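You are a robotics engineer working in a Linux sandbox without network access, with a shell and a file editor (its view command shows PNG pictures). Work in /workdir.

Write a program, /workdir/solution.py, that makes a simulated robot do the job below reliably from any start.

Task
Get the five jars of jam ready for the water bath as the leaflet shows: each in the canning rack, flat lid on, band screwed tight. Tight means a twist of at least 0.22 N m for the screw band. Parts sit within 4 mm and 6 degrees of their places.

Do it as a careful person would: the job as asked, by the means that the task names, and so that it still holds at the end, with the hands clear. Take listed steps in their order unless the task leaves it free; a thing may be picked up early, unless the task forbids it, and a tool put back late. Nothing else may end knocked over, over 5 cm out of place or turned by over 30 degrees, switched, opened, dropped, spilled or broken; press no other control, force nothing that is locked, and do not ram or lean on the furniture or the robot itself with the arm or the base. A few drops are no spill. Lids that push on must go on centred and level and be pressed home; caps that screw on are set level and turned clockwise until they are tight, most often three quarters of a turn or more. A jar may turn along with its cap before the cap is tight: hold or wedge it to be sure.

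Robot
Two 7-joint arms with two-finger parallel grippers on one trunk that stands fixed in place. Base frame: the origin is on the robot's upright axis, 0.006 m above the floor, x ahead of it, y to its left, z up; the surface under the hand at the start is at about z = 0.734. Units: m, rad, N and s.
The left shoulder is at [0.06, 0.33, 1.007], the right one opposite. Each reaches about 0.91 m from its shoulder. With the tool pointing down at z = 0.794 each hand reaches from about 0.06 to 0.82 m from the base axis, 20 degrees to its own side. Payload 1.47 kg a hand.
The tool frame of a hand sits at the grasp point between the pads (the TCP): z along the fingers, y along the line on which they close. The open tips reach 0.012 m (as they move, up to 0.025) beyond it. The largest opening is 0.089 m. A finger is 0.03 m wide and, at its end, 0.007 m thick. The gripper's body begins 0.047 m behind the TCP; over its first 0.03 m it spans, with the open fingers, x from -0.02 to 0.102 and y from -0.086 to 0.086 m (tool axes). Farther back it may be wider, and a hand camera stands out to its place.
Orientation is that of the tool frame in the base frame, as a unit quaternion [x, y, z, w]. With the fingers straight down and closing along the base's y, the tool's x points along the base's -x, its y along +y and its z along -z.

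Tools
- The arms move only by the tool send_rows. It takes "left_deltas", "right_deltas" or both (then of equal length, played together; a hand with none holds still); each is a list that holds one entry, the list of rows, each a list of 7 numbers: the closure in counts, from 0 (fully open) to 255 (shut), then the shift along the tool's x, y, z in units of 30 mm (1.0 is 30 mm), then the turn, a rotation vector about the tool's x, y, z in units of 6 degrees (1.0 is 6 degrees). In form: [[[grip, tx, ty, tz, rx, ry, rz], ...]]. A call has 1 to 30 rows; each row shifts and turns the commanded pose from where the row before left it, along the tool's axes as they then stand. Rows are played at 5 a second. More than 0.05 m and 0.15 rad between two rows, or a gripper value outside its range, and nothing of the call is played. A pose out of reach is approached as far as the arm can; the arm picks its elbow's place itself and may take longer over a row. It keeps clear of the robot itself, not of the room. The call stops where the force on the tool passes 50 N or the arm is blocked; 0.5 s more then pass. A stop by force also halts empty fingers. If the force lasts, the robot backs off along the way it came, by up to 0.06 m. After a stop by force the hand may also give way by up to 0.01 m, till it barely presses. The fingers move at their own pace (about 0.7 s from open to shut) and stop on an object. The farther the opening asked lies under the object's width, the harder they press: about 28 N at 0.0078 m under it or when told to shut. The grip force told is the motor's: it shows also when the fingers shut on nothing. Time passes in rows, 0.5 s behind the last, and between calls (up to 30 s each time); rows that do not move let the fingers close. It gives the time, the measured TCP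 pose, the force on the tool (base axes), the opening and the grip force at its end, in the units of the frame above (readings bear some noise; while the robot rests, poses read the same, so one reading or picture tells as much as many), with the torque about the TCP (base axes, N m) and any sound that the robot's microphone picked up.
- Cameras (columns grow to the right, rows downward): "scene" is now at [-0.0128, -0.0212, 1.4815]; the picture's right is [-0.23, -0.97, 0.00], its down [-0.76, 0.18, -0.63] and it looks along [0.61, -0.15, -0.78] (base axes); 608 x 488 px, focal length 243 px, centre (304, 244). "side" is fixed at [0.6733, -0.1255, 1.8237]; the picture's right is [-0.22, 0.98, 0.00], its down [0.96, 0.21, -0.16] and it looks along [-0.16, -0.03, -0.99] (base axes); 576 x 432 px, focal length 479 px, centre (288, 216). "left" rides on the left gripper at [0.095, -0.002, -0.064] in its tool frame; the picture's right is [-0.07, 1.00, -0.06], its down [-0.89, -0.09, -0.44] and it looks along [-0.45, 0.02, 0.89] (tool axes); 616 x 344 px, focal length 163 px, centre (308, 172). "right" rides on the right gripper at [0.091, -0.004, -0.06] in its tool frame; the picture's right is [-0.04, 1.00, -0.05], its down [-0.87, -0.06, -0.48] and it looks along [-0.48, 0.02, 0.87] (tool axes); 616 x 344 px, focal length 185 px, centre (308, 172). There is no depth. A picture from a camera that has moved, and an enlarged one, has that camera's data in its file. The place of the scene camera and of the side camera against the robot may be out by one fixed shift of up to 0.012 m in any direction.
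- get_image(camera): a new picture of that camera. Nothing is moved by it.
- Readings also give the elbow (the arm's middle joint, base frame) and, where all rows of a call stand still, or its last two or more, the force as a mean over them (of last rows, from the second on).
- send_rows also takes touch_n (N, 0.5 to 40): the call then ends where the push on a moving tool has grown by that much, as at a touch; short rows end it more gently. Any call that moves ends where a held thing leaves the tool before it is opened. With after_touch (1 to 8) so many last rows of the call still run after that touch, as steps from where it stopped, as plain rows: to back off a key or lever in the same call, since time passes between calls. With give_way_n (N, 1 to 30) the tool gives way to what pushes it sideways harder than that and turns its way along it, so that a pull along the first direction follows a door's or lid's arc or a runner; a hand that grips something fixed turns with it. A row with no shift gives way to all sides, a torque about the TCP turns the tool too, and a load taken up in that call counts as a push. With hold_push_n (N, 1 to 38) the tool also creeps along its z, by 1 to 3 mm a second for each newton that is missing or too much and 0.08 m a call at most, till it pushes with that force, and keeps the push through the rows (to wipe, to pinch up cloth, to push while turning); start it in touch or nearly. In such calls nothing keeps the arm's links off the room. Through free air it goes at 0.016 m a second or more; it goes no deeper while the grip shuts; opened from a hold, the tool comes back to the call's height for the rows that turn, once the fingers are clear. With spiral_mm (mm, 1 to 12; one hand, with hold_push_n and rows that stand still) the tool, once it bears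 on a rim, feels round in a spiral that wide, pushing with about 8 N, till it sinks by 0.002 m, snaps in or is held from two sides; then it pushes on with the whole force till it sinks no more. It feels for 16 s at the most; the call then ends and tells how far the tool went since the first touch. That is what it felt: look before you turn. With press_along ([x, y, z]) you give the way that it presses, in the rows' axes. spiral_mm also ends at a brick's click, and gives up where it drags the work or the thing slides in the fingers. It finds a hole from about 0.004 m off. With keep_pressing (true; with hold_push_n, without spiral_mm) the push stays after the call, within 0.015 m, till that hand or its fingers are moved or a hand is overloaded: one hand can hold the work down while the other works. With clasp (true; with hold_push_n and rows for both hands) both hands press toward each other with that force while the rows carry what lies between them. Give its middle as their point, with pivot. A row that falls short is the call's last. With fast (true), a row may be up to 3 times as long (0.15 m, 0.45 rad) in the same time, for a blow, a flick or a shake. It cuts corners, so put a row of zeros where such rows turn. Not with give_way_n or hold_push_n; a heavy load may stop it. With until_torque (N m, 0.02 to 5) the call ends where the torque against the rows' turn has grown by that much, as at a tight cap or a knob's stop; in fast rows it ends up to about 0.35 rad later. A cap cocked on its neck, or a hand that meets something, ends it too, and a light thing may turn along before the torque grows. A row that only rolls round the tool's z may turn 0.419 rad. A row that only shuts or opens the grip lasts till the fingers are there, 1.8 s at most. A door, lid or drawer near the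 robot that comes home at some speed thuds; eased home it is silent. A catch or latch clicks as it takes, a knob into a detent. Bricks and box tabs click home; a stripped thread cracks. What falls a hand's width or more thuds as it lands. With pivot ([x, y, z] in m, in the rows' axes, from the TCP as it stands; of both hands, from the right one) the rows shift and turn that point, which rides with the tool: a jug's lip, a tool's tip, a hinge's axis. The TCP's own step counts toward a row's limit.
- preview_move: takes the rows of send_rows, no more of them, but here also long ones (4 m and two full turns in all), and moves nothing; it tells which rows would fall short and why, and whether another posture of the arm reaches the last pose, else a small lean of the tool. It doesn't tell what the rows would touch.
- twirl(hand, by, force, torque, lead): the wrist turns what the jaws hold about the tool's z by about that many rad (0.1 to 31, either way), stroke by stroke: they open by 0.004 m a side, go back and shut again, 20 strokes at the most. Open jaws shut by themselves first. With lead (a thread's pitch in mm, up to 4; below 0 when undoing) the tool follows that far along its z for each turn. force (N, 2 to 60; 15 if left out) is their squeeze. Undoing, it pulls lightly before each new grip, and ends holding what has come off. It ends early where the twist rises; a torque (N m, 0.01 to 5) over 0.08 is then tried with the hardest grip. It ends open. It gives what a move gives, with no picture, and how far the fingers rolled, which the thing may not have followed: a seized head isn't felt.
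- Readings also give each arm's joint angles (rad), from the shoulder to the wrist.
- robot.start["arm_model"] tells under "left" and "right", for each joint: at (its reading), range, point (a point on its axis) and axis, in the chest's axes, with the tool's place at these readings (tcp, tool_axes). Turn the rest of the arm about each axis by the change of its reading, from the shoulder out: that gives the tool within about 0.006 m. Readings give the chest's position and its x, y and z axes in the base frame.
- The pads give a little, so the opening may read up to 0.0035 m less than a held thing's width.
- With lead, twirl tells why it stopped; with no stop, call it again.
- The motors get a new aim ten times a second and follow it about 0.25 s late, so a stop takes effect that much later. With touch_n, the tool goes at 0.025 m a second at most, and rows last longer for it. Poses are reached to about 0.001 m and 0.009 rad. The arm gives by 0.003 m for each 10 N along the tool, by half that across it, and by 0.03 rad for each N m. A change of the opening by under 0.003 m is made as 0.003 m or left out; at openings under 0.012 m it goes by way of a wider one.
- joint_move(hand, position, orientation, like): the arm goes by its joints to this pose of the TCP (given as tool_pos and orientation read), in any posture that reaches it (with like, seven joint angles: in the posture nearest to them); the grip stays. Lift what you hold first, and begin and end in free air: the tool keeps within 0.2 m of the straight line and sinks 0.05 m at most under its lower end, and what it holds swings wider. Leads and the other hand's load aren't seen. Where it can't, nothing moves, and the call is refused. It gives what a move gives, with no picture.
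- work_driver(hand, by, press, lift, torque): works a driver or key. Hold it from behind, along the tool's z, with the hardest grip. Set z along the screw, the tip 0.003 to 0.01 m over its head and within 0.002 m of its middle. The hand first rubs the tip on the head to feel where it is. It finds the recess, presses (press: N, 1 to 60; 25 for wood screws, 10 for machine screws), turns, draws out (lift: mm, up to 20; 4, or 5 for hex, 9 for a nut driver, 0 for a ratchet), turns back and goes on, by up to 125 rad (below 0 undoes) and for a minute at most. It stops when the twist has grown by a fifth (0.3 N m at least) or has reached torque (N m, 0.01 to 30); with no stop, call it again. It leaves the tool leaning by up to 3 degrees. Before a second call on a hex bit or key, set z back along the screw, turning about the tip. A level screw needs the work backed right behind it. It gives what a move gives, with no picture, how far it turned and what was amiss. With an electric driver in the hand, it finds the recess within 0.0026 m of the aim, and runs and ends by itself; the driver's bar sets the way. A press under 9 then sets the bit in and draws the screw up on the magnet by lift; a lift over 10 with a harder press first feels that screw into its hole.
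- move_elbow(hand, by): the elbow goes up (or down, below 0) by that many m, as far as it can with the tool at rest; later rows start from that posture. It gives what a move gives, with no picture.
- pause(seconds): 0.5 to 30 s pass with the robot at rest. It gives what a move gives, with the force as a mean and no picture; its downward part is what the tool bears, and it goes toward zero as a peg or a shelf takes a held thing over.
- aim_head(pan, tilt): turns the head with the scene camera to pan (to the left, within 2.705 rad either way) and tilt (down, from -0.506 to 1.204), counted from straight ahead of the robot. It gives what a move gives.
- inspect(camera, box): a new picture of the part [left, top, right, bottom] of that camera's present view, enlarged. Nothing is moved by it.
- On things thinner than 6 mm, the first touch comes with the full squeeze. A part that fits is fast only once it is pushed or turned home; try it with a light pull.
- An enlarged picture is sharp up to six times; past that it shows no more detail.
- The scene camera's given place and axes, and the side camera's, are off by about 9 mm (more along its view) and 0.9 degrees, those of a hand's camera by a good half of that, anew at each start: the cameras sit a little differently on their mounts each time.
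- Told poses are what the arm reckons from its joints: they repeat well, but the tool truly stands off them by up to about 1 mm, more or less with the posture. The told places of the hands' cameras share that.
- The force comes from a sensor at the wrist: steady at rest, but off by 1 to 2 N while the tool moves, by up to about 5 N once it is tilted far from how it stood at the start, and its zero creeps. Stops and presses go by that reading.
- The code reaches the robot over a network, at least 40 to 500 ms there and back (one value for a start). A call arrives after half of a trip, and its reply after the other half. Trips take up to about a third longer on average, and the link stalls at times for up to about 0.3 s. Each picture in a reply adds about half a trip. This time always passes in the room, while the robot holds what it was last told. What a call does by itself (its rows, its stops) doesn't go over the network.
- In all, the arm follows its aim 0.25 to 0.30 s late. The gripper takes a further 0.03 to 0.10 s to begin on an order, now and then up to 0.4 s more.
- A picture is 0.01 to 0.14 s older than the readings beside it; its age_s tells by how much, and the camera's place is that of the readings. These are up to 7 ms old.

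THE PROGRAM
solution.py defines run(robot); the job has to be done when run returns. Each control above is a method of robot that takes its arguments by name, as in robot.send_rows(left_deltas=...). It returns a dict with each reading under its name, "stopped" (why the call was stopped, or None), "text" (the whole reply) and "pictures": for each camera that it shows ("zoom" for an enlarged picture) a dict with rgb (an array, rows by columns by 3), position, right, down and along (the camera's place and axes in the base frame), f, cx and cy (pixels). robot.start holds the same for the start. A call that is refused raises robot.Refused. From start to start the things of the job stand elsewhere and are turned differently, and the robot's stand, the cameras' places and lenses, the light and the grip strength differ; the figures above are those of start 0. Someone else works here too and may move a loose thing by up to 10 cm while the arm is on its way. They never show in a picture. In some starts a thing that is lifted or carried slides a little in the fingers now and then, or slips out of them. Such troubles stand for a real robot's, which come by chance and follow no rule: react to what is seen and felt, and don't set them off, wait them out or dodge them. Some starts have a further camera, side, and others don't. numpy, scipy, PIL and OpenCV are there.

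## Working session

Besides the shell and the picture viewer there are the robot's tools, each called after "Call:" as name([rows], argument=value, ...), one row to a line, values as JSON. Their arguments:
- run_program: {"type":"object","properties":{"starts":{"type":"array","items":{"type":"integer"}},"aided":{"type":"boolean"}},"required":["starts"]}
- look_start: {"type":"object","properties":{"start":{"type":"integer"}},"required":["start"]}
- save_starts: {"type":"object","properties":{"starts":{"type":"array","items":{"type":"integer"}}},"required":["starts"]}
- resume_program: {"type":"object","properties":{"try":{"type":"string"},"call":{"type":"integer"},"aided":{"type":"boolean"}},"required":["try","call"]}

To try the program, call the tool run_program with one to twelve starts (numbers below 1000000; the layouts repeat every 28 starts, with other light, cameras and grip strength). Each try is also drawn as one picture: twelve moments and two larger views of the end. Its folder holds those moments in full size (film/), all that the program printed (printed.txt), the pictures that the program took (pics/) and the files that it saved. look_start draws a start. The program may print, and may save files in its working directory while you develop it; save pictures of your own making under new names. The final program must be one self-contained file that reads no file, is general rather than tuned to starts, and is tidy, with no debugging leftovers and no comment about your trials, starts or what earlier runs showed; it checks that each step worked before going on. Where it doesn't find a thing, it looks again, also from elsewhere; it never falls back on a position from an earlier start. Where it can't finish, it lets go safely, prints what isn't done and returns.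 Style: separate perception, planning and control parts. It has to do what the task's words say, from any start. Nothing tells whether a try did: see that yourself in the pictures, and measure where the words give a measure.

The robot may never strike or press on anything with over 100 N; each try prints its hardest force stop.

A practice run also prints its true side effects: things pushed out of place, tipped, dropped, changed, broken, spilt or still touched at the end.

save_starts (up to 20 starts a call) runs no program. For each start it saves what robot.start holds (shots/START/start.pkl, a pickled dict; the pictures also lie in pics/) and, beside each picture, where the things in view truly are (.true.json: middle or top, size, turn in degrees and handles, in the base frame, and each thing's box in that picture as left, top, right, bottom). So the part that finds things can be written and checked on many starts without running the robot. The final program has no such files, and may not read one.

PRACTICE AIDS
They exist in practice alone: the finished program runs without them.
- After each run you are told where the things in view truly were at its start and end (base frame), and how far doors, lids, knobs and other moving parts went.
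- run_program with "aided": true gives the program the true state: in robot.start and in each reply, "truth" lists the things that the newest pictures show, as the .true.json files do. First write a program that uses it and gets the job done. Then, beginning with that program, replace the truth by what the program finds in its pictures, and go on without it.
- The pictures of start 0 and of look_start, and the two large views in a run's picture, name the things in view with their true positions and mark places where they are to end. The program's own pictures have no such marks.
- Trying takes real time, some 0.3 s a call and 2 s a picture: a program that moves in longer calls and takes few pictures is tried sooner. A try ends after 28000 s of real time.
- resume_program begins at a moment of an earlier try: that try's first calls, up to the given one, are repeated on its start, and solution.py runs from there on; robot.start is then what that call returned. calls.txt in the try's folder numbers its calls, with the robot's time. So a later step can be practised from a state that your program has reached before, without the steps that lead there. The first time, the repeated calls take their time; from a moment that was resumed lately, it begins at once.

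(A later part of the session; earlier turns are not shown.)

```bash
cd /workdir && grep -n -E "TROUBLE|POINT|fit|rack|survey" runs/014_start1/trace.txt | cut -c1-220 | head -120
```

```text
1:== POINT 0 work () real 0
2:== POINT 0 calibrate () real 0
5:#9 t16 r calibrate>spot_rack aim_head {'pan': -0.489929747147666, 'tilt': 0.8521149360371397} [0.3296, -0.3801, 1.1188] F [0.0, 0.3, 0.3] T [-0.04, 0.0, -0.01] o 0.0889 0.1 q [ 0.3 -0.7 -0.3  2.2 -0.2  1.6 -0.5]   
6:#17 t22 r calibrate>spot_rack aim_head {'pan': 0.5446767700066263, 'tilt': 0.8390996447213694} [0.3296, -0.3801, 1.1188] F [0.0, 0.3, 0.3] T [-0.04, 0.0, -0.01] o 0.0889 0.2 q [ 0.3 -0.7 -0.3  2.2 -0.2  1.6 -0.5]   
19:   #45 rack [591.5  36.5 753.2] moved [-0.2  0.1  0. ] dyaw -0.1 s 0.986 ('| ERR', array([-0.5,  0.5,  0.3]), np.float64(0.2))
20:   #49 fit survey jar [422.   57.9 812.2] moved [-1.3  0.4 -1.7] tilt 0.4 score 0.70 jar ('| ERR [0.1 0.1 2.4] tilt 0 yaw -65', 'jar', -65.0)
21:   #50 fit survey jar [531.7 224.1 815.4] moved [-3.1 -0.7  1.5] tilt 0.6 score 0.67 jar ('| ERR [ 2.4 -0.  -2.4] tilt 0 yaw -161', 'jar', -161.0)
22:   #51 fit survey jar [520.4 293.2 815. ] moved [-2.3 -1.5  1.1] tilt 1.1 score 0.65 jar ('| ERR [ 2.8 -0.  -2.8] tilt 0 yaw 138', 'jar', 138.0)
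23:   #52 fit survey jar [450.7 162.7 812.9] moved [-2.8 -0.9 -1. ] tilt 15.6 score 0.66 jar ('| ERR [ 1.8 -0.8 -0.7] tilt 15 yaw -130', 'jar', -130.0)
24:   #53 fit survey jar [647.9 356.  816.6] moved [-5.3 -2.6  2.7] tilt 1.0 score 0.62 jar ('| ERR [ 1.4 -1.2 -1.3] tilt 0 yaw 42', 'jar', 42.0)
25:   #54 fit survey jar [422.   57.9 812.2] moved [ 8.1  1.3 -1.7] tilt 0.3 score 0.71 jar ('| ERR [0.1 0.  2.3] tilt 0 yaw -65', 'jar', -65.0)
26:   survey [('jar', 0.422, 0.058, 0, 0.7), ('jar', 0.532, 0.224, 1, 0.67), ('jar', 0.52, 0.293, 1, 0.65), ('jar', 0.451, 0.163, 16, 0.66), ('jar', 0.648, 0.356, 1, 0.62), ('lid', 0.596, 0.707, 13, 0.5), ('band', 0.347,
27:== POINT 54 serve_next ('jar',) real 76
30:   #57 fit pick>check jar [528.7 223.8 818.4] moved [-3.  -0.4  4.5] tilt 0.0 score 0.70 jar ('| ERR [-0.3 -0.3  0.6] tilt 0 yaw -161', 'jar', -161.0)
33:   #60 fit pick>check jar [529.2 223.6 818.2] moved [ 0.4 -0.2 -0.2] tilt 0.1 score 0.67 jar ('| ERR [ 0.2 -0.4  0.4] tilt 0 yaw -161', 'jar', -161.0)
37:   #64 fit pick>check jar [529.  223.4 818.1] moved [-0.1 -0.2 -0.1] tilt 0.1 score 0.61 lid ('| ERR [-0.  -0.7  0.3] tilt 0 yaw -161', 'jar', -161.0)
38:!! TROUBLE #64 the jar isn't where it should be
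41:   #67 rack [591.6  36.6 753.2] moved [0.1 0.1 0. ] dyaw 0.0 s 0.986 ('| ERR', array([-0.4,  0.6,  0.3]), np.float64(0.2))
42:   #71 fit survey jar [422.   57.9 812.1] moved [-1.3  0.3 -1.8] tilt 0.3 score 0.70 jar ('| ERR [0.2 0.  2.3] tilt 0 yaw -65', 'jar', -65.0)
43:   #72 fit survey jar [531.8 224.1 815.3] moved [-3.2 -0.9  1.4] tilt 0.6 score 0.67 jar ('| ERR [ 2.4  0.  -2.5] tilt 0 yaw -161', 'jar', -161.0)
44:   #73 fit survey jar [520.4 293.1 814.9] moved [-2.3 -1.5  1.1] tilt 1.1 score 0.65 jar ('| ERR [ 2.8 -0.  -2.9] tilt 0 yaw 138', 'jar', 138.0)
45:   #74 fit survey jar [648.  356.  816.5] moved [-5.2 -2.6  2.6] tilt 1.0 score 0.62 jar ('| ERR [ 1.5 -1.1 -1.3] tilt 0 yaw 42', 'jar', 42.0)
46:   #75 fit survey jar [450.6 162.7 813.1] moved [-2.7 -0.8 -0.8] tilt 15.6 score 0.66 jar ('| ERR [ 1.7 -0.8 -0.5] tilt 15 yaw -130', 'jar', -130.0)
47:   #76 fit survey jar [422.1  57.9 812.1] moved [ 8.1  1.1 -1.8] tilt 0.3 score 0.70 jar ('| ERR [0.2 0.  2.3] tilt 0 yaw -65', 'jar', -65.0)
48:   survey [('jar', 0.422, 0.058, 0, 0.7), ('jar', 0.532, 0.224, 1, 0.67), ('jar', 0.52, 0.293, 1, 0.65), ('jar', 0.648, 0.356, 1, 0.62), ('jar', 0.451, 0.163, 16, 0.66), ('lid', 0.596, 0.707, 13, 0.51), ('band', 0.347
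49:== POINT 76 serve_next ('jar',) real 102
51:   #78 fit pick>check jar [517.1 292.7 818.6] moved [-3.3 -0.4  4.7] tilt 0.2 score 0.71 jar ('| ERR [ 0.1 -0.2  0.8] tilt 0 yaw 138', 'jar', 138.0)
54:   #81 fit pick>check jar [516.9 293.2 817.8] moved [-0.1  0.5 -0.8] tilt 0.2 score 0.73 jar ('| ERR [ 0.   0.1 -0. ] tilt 0 yaw 138', 'jar', 138.0)
57:   #84 fit pick>check jar [517.3 292.7 817.9] moved [ 0.3 -0.5  0.1] tilt 0.1 score 0.61 lid ('| ERR [ 0.2 -0.2  0.1] tilt 0 yaw 138', 'jar', 138.0)
58:!! TROUBLE #84 the jar isn't where it should be
61:   #87 rack [591.7  36.4 753.2] moved [ 0.1 -0.2  0. ] dyaw -0.0 s 0.986 ('| ERR', array([-0.3,  0.4,  0.3]), np.float64(0.2))
62:   #91 fit survey jar [422.   57.9 812.1] moved [-1.3  0.4 -1.7] tilt 0.4 score 0.70 jar ('| ERR [0.2 0.1 2.3] tilt 0 yaw -65', 'jar', -65.0)
63:   #92 fit survey jar [531.7 224.1 815.3] moved [-3.2 -0.8  1.5] tilt 0.6 score 0.67 jar ('| ERR [ 2.4 -0.  -2.5] tilt 0 yaw -161', 'jar', -161.0)
64:   #93 fit survey jar [520.4 293.2 814.9] moved [-2.3 -1.5  1. ] tilt 1.1 score 0.65 jar ('| ERR [ 2.8 -0.  -2.9] tilt 0 yaw 138', 'jar', 138.0)
65:   #94 fit survey jar [648.  356.1 816.5] moved [-5.2 -2.5  2.6] tilt 1.0 score 0.62 jar ('| ERR [ 1.5 -1.1 -1.3] tilt 0 yaw 42', 'jar', 42.0)
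66:   #95 fit survey jar [450.6 162.7 813.2] moved [-2.8 -0.8 -0.7] tilt 15.6 score 0.66 jar ('| ERR [ 1.6 -0.8 -0.5] tilt 15 yaw -130', 'jar', -130.0)
67:   #96 fit survey jar [422.   57.9 812.1] moved [ 7.9  1.2 -1.8] tilt 0.3 score 0.71 jar ('| ERR [0.1 0.  2.3] tilt 0 yaw -65', 'jar', -65.0)
68:   survey [('jar', 0.422, 0.058, 0, 0.7), ('jar', 0.532, 0.224, 1, 0.67), ('jar', 0.52, 0.293, 1, 0.65), ('jar', 0.648, 0.356, 1, 0.62), ('jar', 0.451, 0.163, 16, 0.66), ('lid', 0.596, 0.707, 13, 0.51), ('band', 0.347
69:== POINT 96 serve_next ('jar',) real 128
71:   #98 fit pick>check jar [646.3 356.8 818.3] moved [-1.7  0.7  4.4] tilt 0.3 score 0.71 jar ('| ERR [ 0.4 -0.3  0.5] tilt 0 yaw 42', 'jar', 42.0)
74:   #101 fit pick>check jar [646.3 356.9 817.8] moved [ 0.   0.1 -0.5] tilt 0.4 score 0.73 jar ('| ERR [ 0.5 -0.2 -0. ] tilt 0 yaw 42', 'jar', 42.0)
78:   #105 fit pick>check jar [646.5 356.5 817.9] moved [ 0.1 -0.4  0.1] tilt 0.2 score 0.59 jar ('| ERR [ 0.6 -0.5  0. ] tilt 0 yaw 42', 'jar', 42.0)
81:   #108 fit put>bring>check_held>check jar [647.  356.7 925.4] moved [-0.2 -0.1 -0.5] tilt 0.2 score 0.60 jar ('| ERR [ 0.  -0.2 -0.4] tilt 0 yaw 42', 'jar', 42.0)
83:   #110 rack [591.5  35.9 753.2] moved [-0.2 -0.5  0. ] dyaw 0.0 s 0.986 ('| ERR', array([-0.5, -0.1,  0.3]), np.float64(0.2))
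84:   #111 fit put>bring>check_held>check jar [537.   -4.7 923.7] moved [0.7 0.4 0.4] tilt 0.5 score 0.62 None ('| ERR [-0.2 -0.8 -0.1] tilt 0 yaw 10', 'jar', 10.0)
85:!! TROUBLE #111 the jar isn't where it should be
92:   #118 rack [591.6  36.6 753.2] moved [0.1 0.7 0. ] dyaw -0.0 s 0.986 ('| ERR', array([-0.4,  0.6,  0.3]), np.float64(0.2))
93:   #122 fit survey jar [422.   58.  812.1] moved [-1.4  0.3 -1.8] tilt 0.3 score 0.70 jar ('| ERR [0.2 0.1 2.3] tilt 0 yaw -65', 'jar', -65.0)
94:   #123 fit survey jar [531.6 224.1 815.4] moved [-3.4 -1.   1.5] tilt 0.6 score 0.67 jar ('| ERR [ 2.3 -0.1 -2.4] tilt 0 yaw -161', 'jar', -161.0)
95:   #124 fit survey jar [520.9 293.5 814.5] moved [-2.1 -1.2  0.6] tilt 1.6 score 0.65 jar ('| ERR [ 3.1  0.1 -3.3] tilt 0 yaw 138', 'jar', 138.0)
96:   #125 fit survey jar [450.5 162.7 813.1] moved [-3.2 -1.  -0.8] tilt 15.6 score 0.66 jar ('| ERR [ 1.6 -0.8 -0.5] tilt 15 yaw -130', 'jar', -130.0)
97:   #126 fit survey jar [647.7 356.7 816.5] moved [-4.5 -2.2  2.6] tilt 1.1 score 0.61 jar ('| ERR [ 1.1 -1.6 -1.4] tilt 0 yaw 42', 'jar', 42.0)
98:   #127 fit survey jar [422.   57.9 812.2] moved [ 7.9  1.2 -1.7] tilt 0.3 score 0.71 jar ('| ERR [0.1 0.  2.3] tilt 0 yaw -65', 'jar', -65.0)
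99:   survey [('jar', 0.422, 0.058, 0, 0.7), ('jar', 0.532, 0.224, 1, 0.67), ('jar', 0.521, 0.294, 2, 0.65), ('jar', 0.451, 0.163, 16, 0.66), ('jar', 0.648, 0.357, 1, 0.61), ('lid', 0.596, 0.707, 13, 0.5), ('band', 0.347
100:== POINT 127 serve_next ('jar',) real 181
103:   #130 fit pick>check jar [449.1 163.3 813.5] moved [-1.4  0.6 -0.4] tilt 15.2 score 0.72 jar ('| ERR [ 0.6 -0.4 -0.2] tilt 15 yaw -130', 'jar', -130.0)
106:   #133 fit pick>check jar [449.1 163.5 813.5] moved [-0.   0.2 -0. ] tilt 15.2 score 0.74 jar ('| ERR [ 0.6 -0.2 -0.3] tilt 15 yaw -130', 'jar', -130.0)
110:   #137 fit pick>check jar [449.1 164.2 813.1] moved [ 0.1  0.7 -0.3] tilt 14.1 score 0.51 None ('| ERR [ 0.6 -0.1 -0.7] tilt 15 yaw -130', 'jar', -130.0)
111:!! TROUBLE #137 the jar isn't where it should be
114:   #140 rack [591.7  36.4 753.2] moved [ 0.1 -0.2  0. ] dyaw -0.0 s 0.986 ('| ERR', array([-0.3,  0.4,  0.3]), np.float64(0.2))
115:   #144 fit survey jar [422.   57.9 812.2] moved [-1.4  0.4 -1.7] tilt 0.3 score 0.70 jar ('| ERR [0.1 0.1 2.4] tilt 0 yaw -65', 'jar', -65.0)
116:   #145 fit survey jar [531.7 224.1 815.3] moved [-3.4 -0.9  1.4] tilt 0.6 score 0.67 jar ('| ERR [ 2.4 -0.  -2.5] tilt 0 yaw -161', 'jar', -161.0)
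117:   #146 fit survey jar [520.4 293.2 815. ] moved [-2.6 -1.5  1.1] tilt 1.2 score 0.64 jar ('| ERR [ 2.8 -0.1 -2.8] tilt 0 yaw 138', 'jar', 138.0)
118:   #147 fit survey jar [449.8 162.7 814.2] moved [-3.8 -0.8  0.3] tilt 15.1 score 0.66 jar ('| ERR [ 1.1 -1.   0.5] tilt 15 yaw -130', 'jar', -130.0)
119:   #148 fit survey jar [647.5 356.5 816.6] moved [-5.1 -2.6  2.7] tilt 0.9 score 0.61 jar ('| ERR [ 1.  -1.6 -1.2] tilt 0 yaw 42', 'jar', 42.0)
120:   #149 fit survey jar [422.1  57.9 812.1] moved [ 7.8  1.3 -1.8] tilt 0.3 score 0.70 jar ('| ERR [0.2 0.  2.2] tilt 0 yaw -65', 'jar', -65.0)
121:   survey [('jar', 0.422, 0.058, 0, 0.7), ('jar', 0.532, 0.224, 1, 0.67), ('jar', 0.52, 0.293, 1, 0.64), ('jar', 0.45, 0.163, 15, 0.66), ('jar', 0.647, 0.357, 1, 0.61), ('lid', 0.596, 0.707, 13, 0.5), ('band', 0.347,
122:== POINT 149 serve_next ('jar',) real 214
125:   #152 fit pick>check jar [422.7  58.4 811. ] moved [ 0.7  0.5 -2.9] tilt 0.2 score 0.75 jar ('| ERR [0.7 0.5 1.2] tilt 0 yaw -65', 'jar', -65.0)
128:   #155 fit pick>check jar [422.2  58.5 810. ] moved [-0.6  0.1 -1. ] tilt 0.2 score 0.74 jar ('| ERR [0.2 0.6 0.1] tilt 0 yaw -65', 'jar', -65.0)
131:   #158 fit pick>check jar [422.3  58.2 809.7] moved [ 0.2 -0.3 -0.3] tilt 0.7 score 0.52 jar ('| ERR [ 0.3  0.6 -0.1] tilt 0 yaw -65', 'jar', -65.0)
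134:   #161 fit put>bring>check_held>check jar [423.1  57.5 925.3] moved [ 0.1 -0.7 -1. ] tilt 1.1 score 0.57 jar ('| ERR [-0.1  0.1 -0.5] tilt 0 yaw -65', 'jar', -65.0)
136:   #163 rack [592.1  36.2 753.2] moved [ 0.4 -0.2  0. ] dyaw 0.1 s 0.986 ('| ERR', array([0.1, 0.2, 0.3]), np.float64(0.3))
137:   #164 fit put>bring>check_held>check jar [613.3 -27.2 924.1] moved [-0.4  0.5  1. ] tilt 0.8 score 0.53 jar ('| ERR [-0.3  0.5 -0.7] tilt 1 yaw -71', 'jar', -71.0)
140:   #167 fit put>bring>check_held>check jar [614.6 -27.6 853.7] moved [-0.3  0.3 -0.4] tilt 0.5 score 0.56 jar ('| ERR [ 0.4  0.3 -0.1] tilt 1 yaw -71', 'jar', -71.0)
144:   #171 fit put>confirm>check jar [615.2 -28.1 817.2] moved [ 0.7 -0.3  0.4] tilt 0.6 score 0.69 jar ('| ERR [0.5 1.  0.3] tilt 0 yaw -72', 'jar', -72.0)
145:== POINT 171 serve_next ('jar',) real 250
148:   #174 fit pick>check jar [398.9  77.1 815.5] moved [-23.   19.2   1.6] tilt 22.6 score 0.10 lid ('| ERR [-60.2 -99.9   3.1] tilt 15 yaw -130', 'jar', -130.0)
149:!! TROUBLE #174 the jar isn't where it should be
151:   #176 rack [591.6  36.6 753.2] moved [-0.5  0.4  0. ] dyaw -0.1 s 0.986 ('| ERR', array([-0.4,  0.6,  0.3]), np.float64(0.2))
152:   #180 fit survey jar [531.7 224.1 815.3] moved [-3.2 -1.   1.4] tilt 0.6 score 0.67 jar ('| ERR [ 2.4 -0.  -2.5] tilt 0 yaw -161', 'jar', -161.0)
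153:   #181 fit survey jar [520.1 293.  815.2] moved [-2.8 -1.8  1.3] tilt 0.9 score 0.64 jar ('| ERR [ 2.6 -0.2 -2.7] tilt 0 yaw 138', 'jar', 138.0)
154:   #182 fit survey jar [450.6 162.7 813.1] moved [-3.  -1.  -0.8] tilt 15.6 score 0.65 jar ('| ERR [ 1.7 -0.8 -0.6] tilt 15 yaw -130', 'jar', -130.0)
155:   #183 fit survey jar [647.8 356.7 816.4] moved [-4.5 -2.2  2.5] tilt 1.1 score 0.61 jar ('| ERR [ 1.2 -1.5 -1.4] tilt 0 yaw 42', 'jar', 42.0)
156:   survey [('jar', 0.532, 0.224, 1, 0.67), ('jar', 0.52, 0.293, 1, 0.64), ('jar', 0.451, 0.163, 16, 0.65), ('jar', 0.648, 0.357, 1, 0.61), ('lid', 0.596, 0.707, 13, 0.51), ('band', 0.347, 0.43, 10, 0.83), ('band', 0.
157:== POINT 183 serve_next ('jar',) real 272
159:   #185 fit pick>check jar [645.8 357.  818. ] moved [-2.   0.3  4.1] tilt 0.2 score 0.73 jar ('| ERR [-0.1 -1.1  0.2] tilt 0 yaw 42', 'jar', 42.0)
162:   #188 fit pick>check jar [646.2 357.5 818. ] moved [ 0.4  0.5 -0. ] tilt 0.4 score 0.73 jar ('| ERR [ 0.3 -0.6  0.2] tilt 0 yaw 42', 'jar', 42.0)
166:   #192 fit pick>check jar [646.2 356.8 817.7] moved [ 0.  -0.7 -0.2] tilt 0.2 score 0.59 jar ('| ERR [ 0.3 -1.2 -0.1] tilt 0 yaw 42', 'jar', 42.0)
169:   #195 fit put>bring>check_held>check jar [646.8 357.5 925.3] moved [-0.1  0.8 -0.2] tilt 0.3 score 0.60 jar ('| ERR [-0.  -0.4 -0.5] tilt 0 yaw 42', 'jar', 42.0)
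171:   #197 rack [592.   36.4 753.2] moved [ 0.4 -0.2  0. ] dyaw 0.0 s 0.986 ('| ERR', array([-0. ,  0.4,  0.3]), np.float64(0.3))
172:   #198 fit put>bring>check_held>check jar [659.6  38.1 923.5] moved [0.1 0.5 0.5] tilt 0.1 score 0.59 jar ('| ERR [-0.3  0.1 -0.3] tilt 0 yaw 24', 'jar', 24.0)
176:   #202 fit put>bring>check_held>check jar [658.7  37.3 853. ] moved [-0.5 -0.2 -0.3] tilt 0.5 score 0.61 jar ('| ERR [-0.4 -0.4  0.2] tilt 1 yaw 24', 'jar', 24.0)
180:!! TROUBLE #205 the jar doesn't go down to its place
188:   #213 rack [591.5  36.5 753.2] moved [-0.5  0.1  0. ] dyaw 0.0 s 0.986 ('| ERR', array([-0.5,  0.5,  0.3]), np.float64(0.3))
189:   #217 fit survey jar [531.7 224.1 815.4] moved [-3.3 -0.8  1.5] tilt 0.6 score 0.67 jar ('| ERR [ 2.3 -0.  -2.4] tilt 0 yaw -161', 'jar', -161.0)
190:   #218 fit survey jar [520.1 293.  815.2] moved [-2.9 -1.9  1.3] tilt 0.9 score 0.64 jar ('| ERR [ 2.6 -0.1 -2.6] tilt 0 yaw 138', 'jar', 138.0)
191:   #219 fit survey jar [450.6 162.7 813.1] moved [-2.7 -0.7 -0.8] tilt 15.5 score 0.65 jar ('| ERR [ 1.7 -0.8 -0.6] tilt 15 yaw -130', 'jar', -130.0)
192:   #220 fit survey jar [647.7 356.  816.6] moved [-5.1 -2.6  2.7] tilt 0.8 score 0.62 jar ('| ERR [ 1.3 -1.1 -1.3] tilt 0 yaw 43', 'jar', 43.0)
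193:   survey [('jar', 0.532, 0.224, 1, 0.67), ('jar', 0.52, 0.293, 1, 0.64), ('jar', 0.451, 0.163, 16, 0.65), ('jar', 0.648, 0.356, 1, 0.62), ('lid', 0.596, 0.707, 13, 0.51), ('band', 0.347, 0.43, 10, 0.83), ('band', 0.
194:== POINT 220 serve_next ('lid',) real 339
197:   #223 fit pick>check lid [ 554.7 -296.7  769. ] moved [ 1.2 -2.2 -0.4] tilt 0.5 score 0.88 lid ('| ERR [-0.3  0.2  0.1] tilt 0 yaw -76', 'jar', -72.0)
200:   #226 fit pick>check lid [ 554.8 -296.8  768.1] moved [ 0.1 -0.1 -1. ] tilt 0.5 score 0.83 lid ('| ERR [-0.2  0.2 -0.9] tilt 0 yaw -76', 'jar', -72.0)
203:   #229 fit pick>check lid [ 554.9 -297.   767.8] moved [ 0.1 -0.2 -0.2] tilt 0.6 score 0.82 lid ('| ERR [-0.1 -0.  -1.1] tilt 0 yaw -76', 'jar', -72.0)
206:   #232 fit put>bring>check_held>check lid [ 555.4 -296.4  897.6] moved [-0.3 -0.3 -0.7] tilt 1.7 score 0.84 lid ('| ERR [-0.6 -0.4 -1.4] tilt 0 yaw -76', 'jar', -72.0)
208:   #234 fit put>bring>check_ring>check jar [615.4 -28.3 817.1] moved [ 0.8 -0.4 -0.1] tilt 0.2 score 0.69 jar ('| ERR [0.5 0.8 0.2] tilt 0 yaw -72', 'jar', -72.0)
209:   #235 fit put>bring>check_held>check lid [614.1 -28.  895.8] moved [ 0.2 -0.6 -0.2] tilt 1.4 score 0.65 lid ('| ERR [ 0.1 -0.1 -1.1] tilt 1 yaw -66', 'jar', -72.0)
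213:   #239 fit put>bring>check_held>check lid [615.2 -28.4 829.4] moved [-0.2  0.   0.2] tilt 0.8 score 0.78 lid ('| ERR [-0.8 -0.4 -1.5] tilt 3 yaw -66', 'jar', -72.0)
218:   #244 fit put>confirm>check lid [615.2 -28.  818.1] moved [-0.1  0.3  0.1] tilt 0.6 score 0.88 lid ('| ERR [ 0.2 -0.   0.2] tilt 0 yaw -66', 'jar', -72.0)
219:#245 t400 r survey>park>travel 14  [0.3293, -0.3783, 1.1209] F [-0.6, 0.3, 0.3] T [-0.04, -0.08, -0.01] o 0.0572 0.0 q [ 1.  -1.  -0.6  2.1 -0.5  1.8  0. ]   
220:   #246 rack [591.6  36.6 753.2] moved [0.1 0.1 0. ] dyaw 0.0 s 0.986 ('| ERR', array([-0.4,  0.6,  0.3]), np.float64(0.3))
221:   #250 fit survey jar [520.3 293.1 815.1] moved [-2.5 -1.6  1.2] tilt 1.1 score 0.65 jar ('| ERR [ 2.7 -0.1 -2.7] tilt 0 yaw 138', 'jar', 138.0)
222:   #251 fit survey jar [531.5 224.  815.5] moved [-3.7 -1.   1.6] tilt 0.6 score 0.67 jar ('| ERR [ 2.2 -0.1 -2.3] tilt 0 yaw -161', 'jar', -161.0)
223:   #252 fit survey jar [647.8 356.1 816.5] moved [-5.6 -2.8  2.6] tilt 1.0 score 0.62 jar ('| ERR [ 1.3 -1.1 -1.3] tilt 0 yaw 43', 'jar', 43.0)
224:   #253 fit survey jar [450.6 162.7 813.1] moved [-2.7 -0.8 -0.8] tilt 15.5 score 0.65 jar ('| ERR [ 1.7 -0.8 -0.5] tilt 15 yaw -130', 'jar', -130.0)
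225:   survey [('jar', 0.52, 0.293, 1, 0.65), ('jar', 0.532, 0.224, 1, 0.67), ('jar', 0.648, 0.356, 1, 0.62), ('jar', 0.451, 0.163, 16, 0.65), ('lid', 0.596, 0.707, 13, 0.5), ('band', 0.347, 0.43, 10, 0.84), ('band', 0.5
226:== POINT 253 serve_next ('band',) real 398
229:   #256 fit pick>check band [345.4 431.  764.6] moved [-1.3  1.1 -0.2] tilt 9.4 score 0.94 band ('| ERR [ 0.6 -0.4  0.4] tilt 9 yaw 16', 'jar', 138.0)
232:   #259 fit pick>check band [345.5 431.  764.3] moved [ 0.1 -0.  -0.3] tilt 9.5 score 0.93 band ('| ERR [ 0.6 -0.3  0.1] tilt 9 yaw 16', 'jar', 138.0)
236:   #263 fit pick>check band [345.4 431.  764. ] moved [-0.1 -0.  -0.3] tilt 9.3 score 0.92 band ('| ERR [ 0.5 -0.4 -0.2] tilt 9 yaw 16', 'jar', 138.0)
```

```bash
cd /workdir && sed -n '3,18p;172,181p;226,400p' runs/014_start1/trace.txt | cut -c1-260; cat dev/lib.py
```

```text
#1 t5 l calibrate>park>travel 20  [0.3303, 0.3794, 1.1212] F [-0.1, -0.1, 0.1] T [0.02, -0.02, 0.0] o 0.0889 0.0 q [ 0.4 -0.7 -0.3  2.2 -0.2  1.7 -0.4]   
#2 t9 r calibrate>park>travel 20  [0.3295, -0.3803, 1.1189] F [0.0, 0.3, 0.1] T [-0.04, 0.0, 0.0] o 0.0889 0.1 q [ 0.3 -0.7 -0.3  2.2 -0.2  1.6 -0.5]   
#9 t16 r calibrate>spot_rack aim_head {'pan': -0.489929747147666, 'tilt': 0.8521149360371397} [0.3296, -0.3801, 1.1188] F [0.0, 0.3, 0.3] T [-0.04, 0.0, -0.01] o 0.0889 0.1 q [ 0.3 -0.7 -0.3  2.2 -0.2  1.6 -0.5]   
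#17 t22 r calibrate>spot_rack aim_head {'pan': 0.5446767700066263, 'tilt': 0.8390996447213694} [0.3296, -0.3801, 1.1188] F [0.0, 0.3, 0.3] T [-0.04, 0.0, -0.01] o 0.0889 0.2 q [ 0.3 -0.7 -0.3  2.2 -0.2  1.6 -0.5]   
#22 t28 l calibrate>travel 17  [0.6057, 0.01, 0.9077] F [0.2, -0.1, -0.2] T [0.02, 0.03, -0.02] o 0.0889 0.0 q [ 0.5  0.6  0.1  1.4 -0.   1.2  2.3]   
#24 t32 l calibrate>travel 12  [0.5459, -0.0241, 0.9088] F [0.0, -0.1, 0.2] T [0.0, 0.01, 0.02] o 0.0889 0.1 q [ 0.8  0.5  0.1  1.5 -0.6  1.2  1.9]   
#26 t36 l calibrate>travel 12  [0.5157, 0.0848, 0.9084] F [0.1, 0.0, 0.0] T [-0.06, 0.0, 0.03] o 0.0889 0.1 q [ 0.4  0.   0.1  2.5 -0.1 -0.1  0.1]   
#28 t41 l calibrate>travel 12  [0.6247, 0.1221, 0.9072] F [0.2, -0.2, -0.1] T [-0.01, 0.02, -0.01] o 0.0889 0.0 q [-0.2  0.6  0.5  1.6  0.2  1.1 -1.7]   
#30 t45 l calibrate>travel 12  [0.6285, 0.0528, 0.9089] F [-0.2, -0.1, 0.1] T [0.01, -0.02, 0.0] o 0.0889 0.0 q [ 0.1  0.7  0.5  1.4 -0.3  1.2 -2.1]   
#32 t50 l calibrate>take_arm>park>travel 17  [0.329, 0.3801, 1.1203] F [0.1, 0.0, 0.2] T [-0.01, 0.01, 0.0] o 0.0889 0.0 q [-0.5 -0.7  0.2  2.2  0.1  1.6 -0.8]   
#33 t55 r calibrate>travel 18  [0.6317, 0.0278, 0.906] F [0.0, 0.2, 0.5] T [-0.03, -0.01, -0.01] o 0.0889 0.1 q [ 0.6  0.8 -0.1  1.   0.1  1.3 -2.3]   
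#35 t59 r calibrate>travel 12  [0.6319, -0.0391, 0.9069] F [0.3, 0.5, 0.8] T [-0.09, 0.02, 0.03] o 0.0889 0.0 q [ 0.3  0.7 -0.1  1.3  0.6  1.3 -1.8]   
#37 t63 r calibrate>travel 12  [0.5213, -0.0159, 0.9077] F [0.0, 0.2, 0.2] T [-0.04, 0.04, -0.03] o 0.0889 0.0 q [ 1.   0.1 -0.4  2.4  0.4 -0.  -0.4]   
#39 t67 r calibrate>travel 12  [0.5399, 0.0977, 0.9085] F [-0.4, -0.3, 0.0] T [0.03, -0.05, 0.01] o 0.0889 0.1 q [ 1.5  1.  -1.1  1.3  0.3  1.2  1.3]   
#41 t71 r calibrate>travel 11  [0.603, 0.0697, 0.9081] F [0.0, 0.3, 0.1] T [-0.05, 0.0, 0.01] o 0.0889 0.1 q [ 1.1  1.  -1.   1.   0.8  1.5  1.9]   
#43 t76 r calibrate>park>travel 16  [0.328, -0.3794, 1.119] F [-0.3, 0.4, 0.2] T [-0.06, -0.05, -0.02] o 0.0889 0.1 q [ 2.4  0.7 -2.8  2.2  0.2  1.7 -1. ]   
   #198 fit put>bring>check_held>check jar [659.6  38.1 923.5] moved [0.1 0.5 0.5] tilt 0.1 score 0.59 jar ('| ERR [-0.3  0.1 -0.3] tilt 0 yaw 24', 'jar', 24.0)
#199 t317 l put>bring>settle>move 2  [0.6598, 0.0378, 0.9173] F [-0.4, -0.1, -1.9] T [-0.01, -0.06, 0.01] o 0.054 27.4 q [ 0.2  0.8  0.4  1.1 -0.3  1.3 -0.3]   
#200 t318 l put>bring>settle>move 2  [0.6597, 0.0377, 0.9163] F [-0.1, -0.1, -2.0] T [0.0, -0.01, 0.01] o 0.054 27.8 q [ 0.2  0.8  0.4  1.1 -0.3  1.3 -0.3]   
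#201 t322 l put>bring>approach>feel 15 {'touch_n': 4.0} [0.6591, 0.0369, 0.8441] F [-0.4, -0.1, -1.9] T [-0.01, -0.06, 0.01] o 0.054 28.0 q [ 0.2  0.9  0.4  1.2 -0.3  1.2 -0.2]   
   #202 fit put>bring>check_held>check jar [658.7  37.3 853. ] moved [-0.5 -0.2 -0.3] tilt 0.5 score 0.61 jar ('| ERR [-0.4 -0.4  0.2] tilt 1 yaw 24', 'jar', 24.0)
#203 t323 l put>bring>settle>move 2  [0.6606, 0.0372, 0.8442] F [-0.3, -0.5, -1.9] T [0.04, -0.04, 0.01] o 0.054 28.0 q [ 0.2  0.9  0.4  1.2 -0.3  1.2 -0.2]   
#204 t324 l put>bring>settle>move 2  [0.6607, 0.0375, 0.8445] F [-0.5, -0.2, -2.0] T [0.02, -0.07, 0.0] o 0.054 28.3 q [ 0.2  0.9  0.4  1.2 -0.3  1.1 -0.2]   
#205 t327 l put>bring>feel 20 {'touch_n': 3.0} [0.6604, 0.0374, 0.8282] F [-0.1, -0.2, -2.0] T [0.02, -0.02, 0.01] o 0.054 27.8 q [ 0.2  0.9  0.4  1.2 -0.3  1.1 -0.2]  STOP:stopped in row 11 (left hand): the force on the tool changed by as much as was asked; t
!! TROUBLE #205 the jar doesn't go down to its place
#206 t329 l let_go>rise>move 7  [0.6609, 0.0374, 0.9159] F [-0.1, -0.4, -1.9] T [0.05, -0.01, 0.0] o 0.054 27.7 q [ 0.2  0.8  0.4  1.1 -0.3  1.3 -0.3]   
== POINT 253 serve_next ('band',) real 398
#254 t410 l pick>grip 1  [0.3302, 0.3794, 1.1202] F [-0.1, -0.1, -0.3] T [0.0, -0.01, 0.01] o 0.0724 0.0 q [-0.4 -0.7  0.2  2.2  0.1  1.6 -0.8]   
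#255 t413 l pick>travel 7  [0.3453, 0.4314, 0.9161] F [-0.3, -0.1, 0.0] T [-0.02, -0.05, 0.03] o 0.0724 0.0 q [-0.3 -0.6 -0.1  2.7  0.1  0.9 -1.5]   
   #256 fit pick>check band [345.4 431.  764.6] moved [-1.3  1.1 -0.2] tilt 9.4 score 0.94 band ('| ERR [ 0.6 -0.4  0.4] tilt 9 yaw 16', 'jar', 138.0)
#257 t415 l pick>travel 4  [0.3401, 0.4331, 0.9167] F [-0.2, -0.3, -0.3] T [0.01, -0.03, 0.03] o 0.0724 0.1 q [-0.4 -0.7 -0.   2.8  0.1  0.9 -1.2]   
#258 t420 l pick>approach>feel 23 {'touch_n': 4.0} [0.3385, 0.433, 0.8044] F [0.0, -0.1, 0.1] T [-0.01, 0.0, 0.03] o 0.0724 0.2 q [-0.3 -0.3 -0.1  3.   0.2  0.4 -1.3]   
   #259 fit pick>check band [345.5 431.  764.3] moved [ 0.1 -0.  -0.3] tilt 9.5 score 0.93 band ('| ERR [ 0.6 -0.3  0.1] tilt 9 yaw 16', 'jar', 138.0)
#260 t422 l pick>settle>move 2  [0.3396, 0.4337, 0.8037] F [0.0, -0.1, -0.1] T [-0.02, 0.0, 0.02] o 0.0724 0.1 q [-0.3 -0.3 -0.1  3.   0.2  0.4 -1.3]   
#261 t423 l pick>settle>move 2  [0.3397, 0.4337, 0.8037] F [-0.1, -0.1, -0.3] T [-0.02, -0.02, 0.02] o 0.0724 0.1 q [-0.3 -0.3 -0.1  2.9  0.2  0.4 -1.3]   
#262 t426 l pick>feel 11 {'touch_n': 3.0} [0.343, 0.4314, 0.7734] F [-0.2, -0.4, -0.3] T [0.01, -0.03, 0.03] o 0.0724 0.0 q [-0.2 -0.2 -0.2  2.9  0.3  0.2 -1.4]   
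   #263 fit pick>check band [345.4 431.  764. ] moved [-0.1 -0.  -0.3] tilt 9.3 score 0.92 band ('| ERR [ 0.5 -0.4 -0.2] tilt 9 yaw 16', 'jar', 138.0)
#264 t428 l pick>grip 1  [0.3429, 0.4313, 0.7736] F [0.0, -0.1, -0.2] T [-0.04, -0.01, 0.02] o 0.0544 27.6 q [-0.2 -0.2 -0.2  2.9  0.3  0.2 -1.4]   
#265 t431 l pick>rise>move 11  [0.3425, 0.4307, 0.9164] F [-0.2, -0.2, -0.3] T [0.01, -0.05, 0.02] o 0.0544 27.3 q [-0.4 -0.6 -0.   2.8  0.1  0.9 -1.2]   
   #266 fit screw>bring>check_held>check band [344.4 429.6 906.6] moved [-0.7 -0.8 -0.2] tilt 9.0 score 0.83 band ('| ERR [ 0.4 -0.9 -0.6] tilt 9 yaw 16', 'jar', 138.0)
#267 t437 l screw>bring>travel 22  [0.6139, -0.0297, 0.9157] F [0.1, 0.0, -0.7] T [-0.02, 0.01, 0.0] o 0.0544 27.8 q [ 0.2  0.8  0.6  1.1 -0.4  1.3  2.8]   
   #268 fit screw>bring>check_ring>check lid [614.7 -28.  818. ] moved [-0.6 -0.1 -0.1] tilt 0.5 score 0.90 lid ('| ERR [-0.2 -0.   0.1] tilt 0 yaw -66', 'jar', -72.0)
   #269 fit screw>bring>check_held>check band [613.5 -29.5 905.7] moved [-0.2 -0.4  0.1] tilt 0.1 score 0.67 band ('| ERR [-0.5 -0.5 -0.5] tilt 0 yaw 173', 'jar', -72.0)
#270 t439 l screw>bring>settle>move 2  [0.6159, -0.0286, 0.9158] F [-0.2, 0.1, -0.2] T [-0.03, -0.02, 0.01] o 0.0544 28.0 q [ 0.2  0.8  0.6  1.1 -0.4  1.3  2.8]   
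#271 t440 l screw>bring>settle>move 2  [0.6154, -0.0284, 0.9168] F [-0.1, -0.3, -0.4] T [0.03, 0.0, 0.01] o 0.0544 27.9 q [ 0.2  0.8  0.6  1.1 -0.4  1.3  2.8]   
#272 t444 l screw>bring>approach>feel 13 {'touch_n': 4.0} [0.6149, -0.0279, 0.8513] F [-0.3, -0.1, -0.3] T [-0.01, -0.04, 0.02] o 0.0544 28.1 q [ 0.2  0.9  0.6  1.2 -0.5  1.2  2.9]   
   #273 fit screw>bring>check_held>check band [614.3 -27.7 841.4] moved [-0.2 -0.1  0.1] tilt 0.8 score 0.68 band ('| ERR [-0.7 -0.6 -0.8] tilt 0 yaw 173', 'jar', -72.0)
#274 t445 l screw>bring>settle>move 2  [0.6159, -0.0278, 0.8527] F [-0.1, 0.0, -0.3] T [-0.02, 0.0, 0.01] o 0.0544 27.1 q [ 0.2  0.9  0.6  1.2 -0.5  1.2  2.8]   
#275 t446 l screw>bring>settle>move 2  [0.6158, -0.0279, 0.8518] F [0.1, -0.1, -0.4] T [-0.01, 0.03, 0.02] o 0.0544 27.4 q [ 0.2  0.9  0.6  1.2 -0.5  1.2  2.8]   
#276 t451 l screw>bring>feel 26 {'touch_n': 3.0} [0.6159, -0.0287, 0.835] F [0.1, 0.0, 0.1] T [0.0, 0.04, 0.02] o 0.0544 27.9 q [ 0.2  0.9  0.6  1.2 -0.5  1.2  2.9]  STOP:stopped in row 20 (left hand): the force on the tool changed by as much as was asked; the
#277 t458 l screw>swing 30 {'hold_push_n': 4.0} [0.6147, -0.0279, 0.8335] F [-0.1, -0.3, 2.8] T [-0.1, -0.06, 0.04] o 0.0544 28.2 q [-0.   1.1  1.   1.2 -0.9  1.3 -1.1]   
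#278 t461 l screw>swing 9 {'hold_push_n': 4.0} [0.6154, -0.0283, 0.8328] F [0.3, -0.9, 4.2] T [-0.01, 0.01, 0.04] o 0.0544 27.9 q [-0.1  1.1  1.1  1.2 -1.   1.3 -2.4]   
#279 t462 l screw>grip 1  [0.6153, -0.0283, 0.8327] F [-0.1, -0.2, 0.0] T [0.01, -0.02, 0.01] o 0.0637 0.0 q [-0.1  1.1  1.1  1.2 -1.   1.3 -2.4]   
#280 t464 l screw>rise>move 4  [0.6153, -0.0281, 0.8601] F [0.2, 0.3, -0.2] T [-0.06, 0.02, 0.01] o 0.0637 0.0 q [-0.   1.1  1.1  1.2 -1.   1.4 -2.4]   
#281 t471 l screw>travel 30  [0.6158, -0.0286, 0.8636] F [0.1, 0.1, -0.3] T [-0.03, 0.02, 0.01] o 0.0637 0.1 q [ 0.2  0.8  0.6  1.2 -0.4  1.2  1.5]   
#282 t474 l screw>travel 11  [0.616, -0.0276, 0.8643] F [0.2, 0.0, -0.4] T [-0.03, 0.03, 0.01] o 0.0637 0.0 q [ 0.4  0.8  0.3  1.2 -0.3  1.2  2.8]   
   #283 fit screw>check band [615.  -28.5 822.8] moved [ 0.1  0.2 -0.1] tilt 0.8 score 0.81 band ('| ERR [-0.   0.6 -0.5] tilt 0 yaw -137', 'jar', 164.0)
#284 t475 l screw>settle>move 2  [0.6143, -0.0289, 0.8523] F [-0.1, 0.3, -0.3] T [-0.06, 0.0, 0.01] o 0.0637 0.0 q [ 0.4  0.8  0.3  1.2 -0.3  1.1  2.8]   
#285 t476 l screw>settle>move 2  [0.615, -0.0285, 0.8526] F [0.1, -0.1, -0.4] T [-0.01, 0.02, 0.01] o 0.0637 0.1 q [ 0.4  0.8  0.3  1.2 -0.3  1.1  2.8]   
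#286 t478 l screw>approach>feel 5 {'touch_n': 4.0} [0.6157, -0.0283, 0.8318] F [0.5, 0.5, -0.3] T [-0.07, 0.08, 0.03] o 0.0637 0.0 q [ 0.4  0.8  0.3  1.3 -0.3  1.1  2.8]   
#287 t480 l screw>grip 1  [0.6154, -0.0288, 0.8322] F [0.1, 0.0, -0.2] T [-0.02, 0.02, 0.02] o 0.0544 28.0 q [ 0.4  0.8  0.3  1.3 -0.3  1.1  2.8]   
#288 t486 l screw>swing 30 {'hold_push_n': 4.0} [0.6147, -0.0287, 0.831] F [-0.6, -1.1, 3.9] T [0.02, 0.1, 0.05] o 0.0544 28.3 q [ 0.1  1.   0.9  1.2 -0.7  1.2 -1.1]   
#289 t488 l screw>swing 5 {'hold_push_n': 4.0} [0.6154, -0.0286, 0.8307] F [-0.5, -1.6, 4.0] T [-0.05, -0.03, 0.04] o 0.0544 28.0 q [ 0.   1.   0.9  1.2 -0.8  1.3 -1.7]   
#290 t490 l screw>grip 1  [0.6152, -0.0287, 0.8306] F [0.1, 0.1, -0.3] T [-0.02, 0.02, 0.02] o 0.0637 0.1 q [ 0.   1.   0.9  1.2 -0.8  1.3 -1.7]   
#291 t492 l screw>rise>move 7  [0.6155, -0.0276, 0.9134] F [0.0, 0.0, -0.3] T [-0.03, 0.01, 0.01] o 0.0637 0.0 q [ 0.1  0.9  1.   1.1 -0.7  1.4 -1.8]   
   #292 fit screw>confirm>check band [615.3 -28.8 821.5] moved [ 0.2 -0.7  2. ] tilt 0.8 score 0.83 band ('| ERR [-0.8  0.2 -0.8] tilt 0 yaw -52', 'jar', 34.0)
== POINT 292 tighten (4,) real 517
#293 t497 l tighten>take_arm>park>travel 17  [0.3275, 0.3781, 1.1214] F [0.2, -0.2, -0.3] T [0.0, 0.04, 0.01] o 0.0637 0.0 q [-1.  -0.8  0.5  2.2  0.3  1.7 -1.1]   
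#294 t498 r tighten>grip 1  [0.3295, -0.3785, 1.1212] F [-0.9, 0.6, 0.1] T [-0.08, -0.12, 0.0] o 0.0634 0.1 q [ 1.  -1.  -0.6  2.1 -0.5  1.8 -0. ]   
#295 t503 r tighten>travel 19  [0.6157, -0.0377, 0.9153] F [-1.1, 0.7, 0.3] T [-0.12, -0.14, -0.05] o 0.0634 0.0 q [ 1.   0.6 -0.8  1.6  0.9  1.1  1.5]   
#296 t506 r tighten>approach>feel 12 {'touch_n': 4.0} [0.6156, -0.0376, 0.86] F [-0.7, 0.6, 0.2] T [-0.09, -0.09, -0.05] o 0.0634 0.0 q [ 1.   0.7 -0.7  1.6  1.   1.1  1.4]   
   #297 fit tighten>check band [615.9 -28.3 820.9] moved [ 0.5  0.5 -0.6] tilt 1.0 score 0.76 band ('| ERR [-0.1  0.6 -1.3] tilt 0 yaw -52', 'jar', 34.0)
#298 t508 r tighten>settle>move 2  [0.6154, -0.0365, 0.8532] F [-0.7, 0.6, 0.5] T [-0.11, -0.09, -0.03] o 0.0634 0.1 q [ 1.   0.7 -0.7  1.6  1.   1.   1.4]   
#299 t509 r tighten>settle>move 2  [0.6154, -0.0363, 0.8534] F [-0.6, 0.6, 0.3] T [-0.1, -0.08, -0.05] o 0.0634 0.0 q [ 0.9  0.7 -0.7  1.6  1.   1.   1.4]   
#300 t511 r tighten>approach>feel 5 {'touch_n': 4.0} [0.6163, -0.0374, 0.8287] F [-0.5, 0.5, 0.6] T [-0.1, -0.06, -0.02] o 0.0634 0.1 q [ 0.9  0.7 -0.7  1.6  1.   1.   1.4]   
#301 t512 l tighten>grip 1  [0.3278, 0.3777, 1.1213] F [-0.1, -0.2, -0.4] T [0.01, 0.0, 0.01] o 0.0122 0.1 q [-1.  -0.8  0.5  2.2  0.3  1.7 -1.1]   
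#302 t516 l tighten>travel 19  [0.6358, 0.0853, 0.9207] F [0.3, 0.2, -0.8] T [-0.16, 0.06, -0.01] o 0.0122 0.1 q [-0.5  0.8  0.7  1.5  0.7  1.1 -2. ]   
#303 t521 l tighten>approach>feel 17 {'touch_n': 4.0} [0.6259, 0.0273, 0.8625] F [0.1, 0.3, -0.8] T [-0.16, 0.04, 0.02] o 0.0122 0.0 q [-0.4  0.9  0.7  1.6  0.7  1.  -2.1]   
#304 t523 l tighten>approach>feel 9 {'touch_n': 4.0} [0.6188, -0.0131, 0.8481] F [0.2, 0.2, -0.8] T [-0.16, 0.06, 0.0] o 0.0122 0.1 q [-0.3  1.   0.8  1.6  0.7  0.9 -2.1]   
#305 t525 l tighten>feel 6 {'touch_n': 3.0} [0.6188, -0.0135, 0.8424] F [0.2, 0.3, -0.3] T [-0.19, 0.04, 0.02] o 0.0122 0.0 q [-0.3  1.   0.7  1.5  0.7  0.9 -2.1]  STOP:stopped in row 6 (left hand): the force on the tool changed by as much as was asked; the co
#306 t528 l tighten 10 {'keep_pressing': True, 'hold_push_n': 35.0} [0.6201, -0.0118, 0.8408] F [-6.0, -3.3, 36.2] T [-0.91, 0.48, -0.05] o 0.013 0.7 q [-0.3  1.   0.8  1.5  0.7  0.9 -2.1]   [('left_still pressing with', 35)]
#307 t530 r tighten>grip 1  [0.6159, -0.0368, 0.8296] F [2.7, 1.3, 0.4] T [-0.1, -0.03, -0.01] o 0.0547 27.9 q [ 0.9  0.7 -0.7  1.7  1.   1.   1.4] OTHER F [-6.0, -3.3, 36.2] T [-0.92, 0.47, -0.07]  [('left_still pressing with', 35)]
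#308 t531 r tighten>swing 3  [0.6157, -0.0367, 0.8296] F [2.6, 1.1, 0.2] T [-0.09, -0.05, -0.01] o 0.0547 28.4 q [ 1.   0.7 -0.7  1.7  1.   1.   1.4] OTHER F [-5.7, -3.1, 36.1] T [-0.94, 0.47, -0.08]  [('left_still pressing with', 35)]
#309 t532 r tighten>swing 3  [0.6155, -0.0368, 0.8295] F [2.5, 1.2, 0.2] T [-0.13, -0.13, -0.02] o 0.0547 28.2 q [ 1.   0.7 -0.7  1.7  1.   1.   1.4] OTHER F [-5.8, -3.4, 36.1] T [-0.93, 0.45, -0.05]  [('left_still pressing with', 35)]
#310 t534 r tighten>swing 3  [0.6152, -0.0366, 0.8296] F [2.1, 0.6, 0.4] T [-0.1, -0.07, 0.0] o 0.0547 28.1 q [ 1.   0.7 -0.7  1.7  1.   0.9  1.5] OTHER F [-4.1, -4.6, 35.6] T [-0.94, 0.43, -0.06]  [('left_still pressing with', 35)]
#311 t535 r tighten>swing 3  [0.6148, -0.0367, 0.8294] F [2.2, 1.0, 0.5] T [-0.11, -0.08, -0.03] o 0.0547 27.7 q [ 1.   0.7 -0.7  1.7  1.1  0.9  1.5] OTHER F [-4.4, -4.3, 35.7] T [-0.94, 0.4, -0.02]  [('left_still pressing with', 35)]
#312 t536 r tighten>swing 3  [0.6145, -0.0366, 0.8294] F [2.6, 0.8, 0.4] T [-0.06, -0.03, -0.01] o 0.0547 27.1 q [ 1.   0.7 -0.7  1.7  1.1  0.9  1.5] OTHER F [-4.2, -4.4, 35.8] T [-0.93, 0.42, -0.06]  [('left_still pressing with', 35)]
#313 t538 r tighten>swing 3  [0.6143, -0.0365, 0.8294] F [2.4, 0.9, 0.2] T [-0.15, -0.13, 0.0] o 0.0547 27.6 q [ 1.   0.7 -0.7  1.7  1.1  0.9  1.6] OTHER F [-3.9, -4.6, 35.7] T [-0.92, 0.42, -0.08]  [('left_still pressing with', 35)]
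#314 t539 r tighten>swing 3  [0.614, -0.0365, 0.8294] F [2.6, 1.4, 0.3] T [-0.11, -0.08, -0.03] o 0.0547 27.6 q [ 1.   0.7 -0.7  1.8  1.1  0.9  1.6] OTHER F [-4.0, -4.2, 35.7] T [-0.93, 0.42, -0.07]  [('left_still pressing with', 35)]
#315 t541 r tighten>swing 3  [0.6137, -0.0363, 0.8293] F [2.9, 0.9, 0.1] T [-0.11, 0.01, 0.0] o 0.0547 28.0 q [ 1.   0.7 -0.8  1.8  1.1  0.8  1.6] OTHER F [-4.4, -4.1, 35.8] T [-0.94, 0.4, -0.04]  [('left_still pressing with', 35)]
#316 t543 r tighten>grip 1  [0.6141, -0.0369, 0.8291] F [-0.5, 0.5, 0.4] T [-0.09, -0.05, -0.03] o 0.0641 0.0 q [ 1.   0.7 -0.8  1.8  1.1  0.8  1.6] OTHER F [-4.4, -3.9, 35.7] T [-0.97, 0.42, 0.02]  [('left_still pressing with', 35)]
#317 t544 l tighten>move 5  [0.6207, -0.0078, 0.8418] F [0.2, -4.8, 11.9] T [-0.56, 0.12, 0.05] o 0.0122 0.1 q [-0.3  1.   0.8  1.5  0.7  0.9 -2.1]   
#318 t546 l tighten>move 4  [0.6261, 0.033, 0.8521] F [0.4, 0.1, -1.1] T [-0.2, 0.07, -0.02] o 0.0122 0.0 q [-0.4  0.9  0.7  1.6  0.7  1.  -2.1]   
#319 t548 l tighten>move 6  [0.6361, 0.0856, 0.9227] F [0.2, 0.0, -1.0] T [-0.18, 0.05, 0.01] o 0.0122 0.0 q [-0.5  0.8  0.7  1.5  0.7  1.1 -2. ]   
#320 t552 l tighten>park>travel 19  [0.3295, 0.3806, 1.1178] F [0.2, -0.1, -0.2] T [0.0, 0.03, 0.02] o 0.0122 0.1 q [-1.  -0.8  0.5  2.2  0.3  1.7 -1.1]   
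#321 t555 r tighten>rise>move 7  [0.6149, -0.0372, 0.9172] F [-0.3, 0.5, 0.3] T [-0.1, -0.03, -0.01] o 0.0641 0.1 q [ 1.1  0.6 -0.9  1.7  0.9  1.   1.8]   
#322 t560 r park>travel 21  [0.3297, -0.3799, 1.1206] F [-0.2, 0.5, 0.0] T [-0.07, -0.03, -0.01] o 0.0641 0.1 q [ 1.1 -1.  -0.6  2.1 -0.5  1.9  0. ]   
import glob,pickle,time,sys
src=''.join(open(f).read() for f in sorted(glob.glob('/workdir/src/*.py')))
open('/workdir/dev/sol.py','w').write(src)
sys.path.insert(0,'/workdir/dev')
from sol import *
import sol
np.set_printoptions(precision=2,suppress=True,linewidth=200)
def montage(ims,cols,name='m'):
    H=max(i.shape[0] for i in ims); W=max(i.shape[1] for i in ims); out=[]
    for i in ims:
        o=np.zeros((H,W,3),np.uint8); o[:i.shape[0],:i.shape[1]]=i if i.ndim==3 else i[...,None]; out.append(o)
    while len(out)%cols: out.append(np.zeros_like(out[0]))
    cv2.imwrite(f'/workdir/pics/{name}.png',np.vstack([np.hstack(out[i:i+cols]) for i in range(0,len(out),cols)])[:,:,::-1])
NAMES={'canning jar':'jar','screw band':'band','flat lid':'lid'}
def draw(v,part,txt='',px=220):
    a=v.aimed(part.middle,0.05,0.1/px); im=a.rgb.copy()
    for u in outline(part,a)[1]: cv2.circle(im,tuple(int(x) for x in np.round(u*8)),6,(0,255,0),-1,cv2.LINE_AA,3)
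    cv2.putText(im,'%s %.2f T%.0f'%(txt,part.score,np.degrees(part.tilt)),(2,12),0,.4,(255,255,0))
    return im
```

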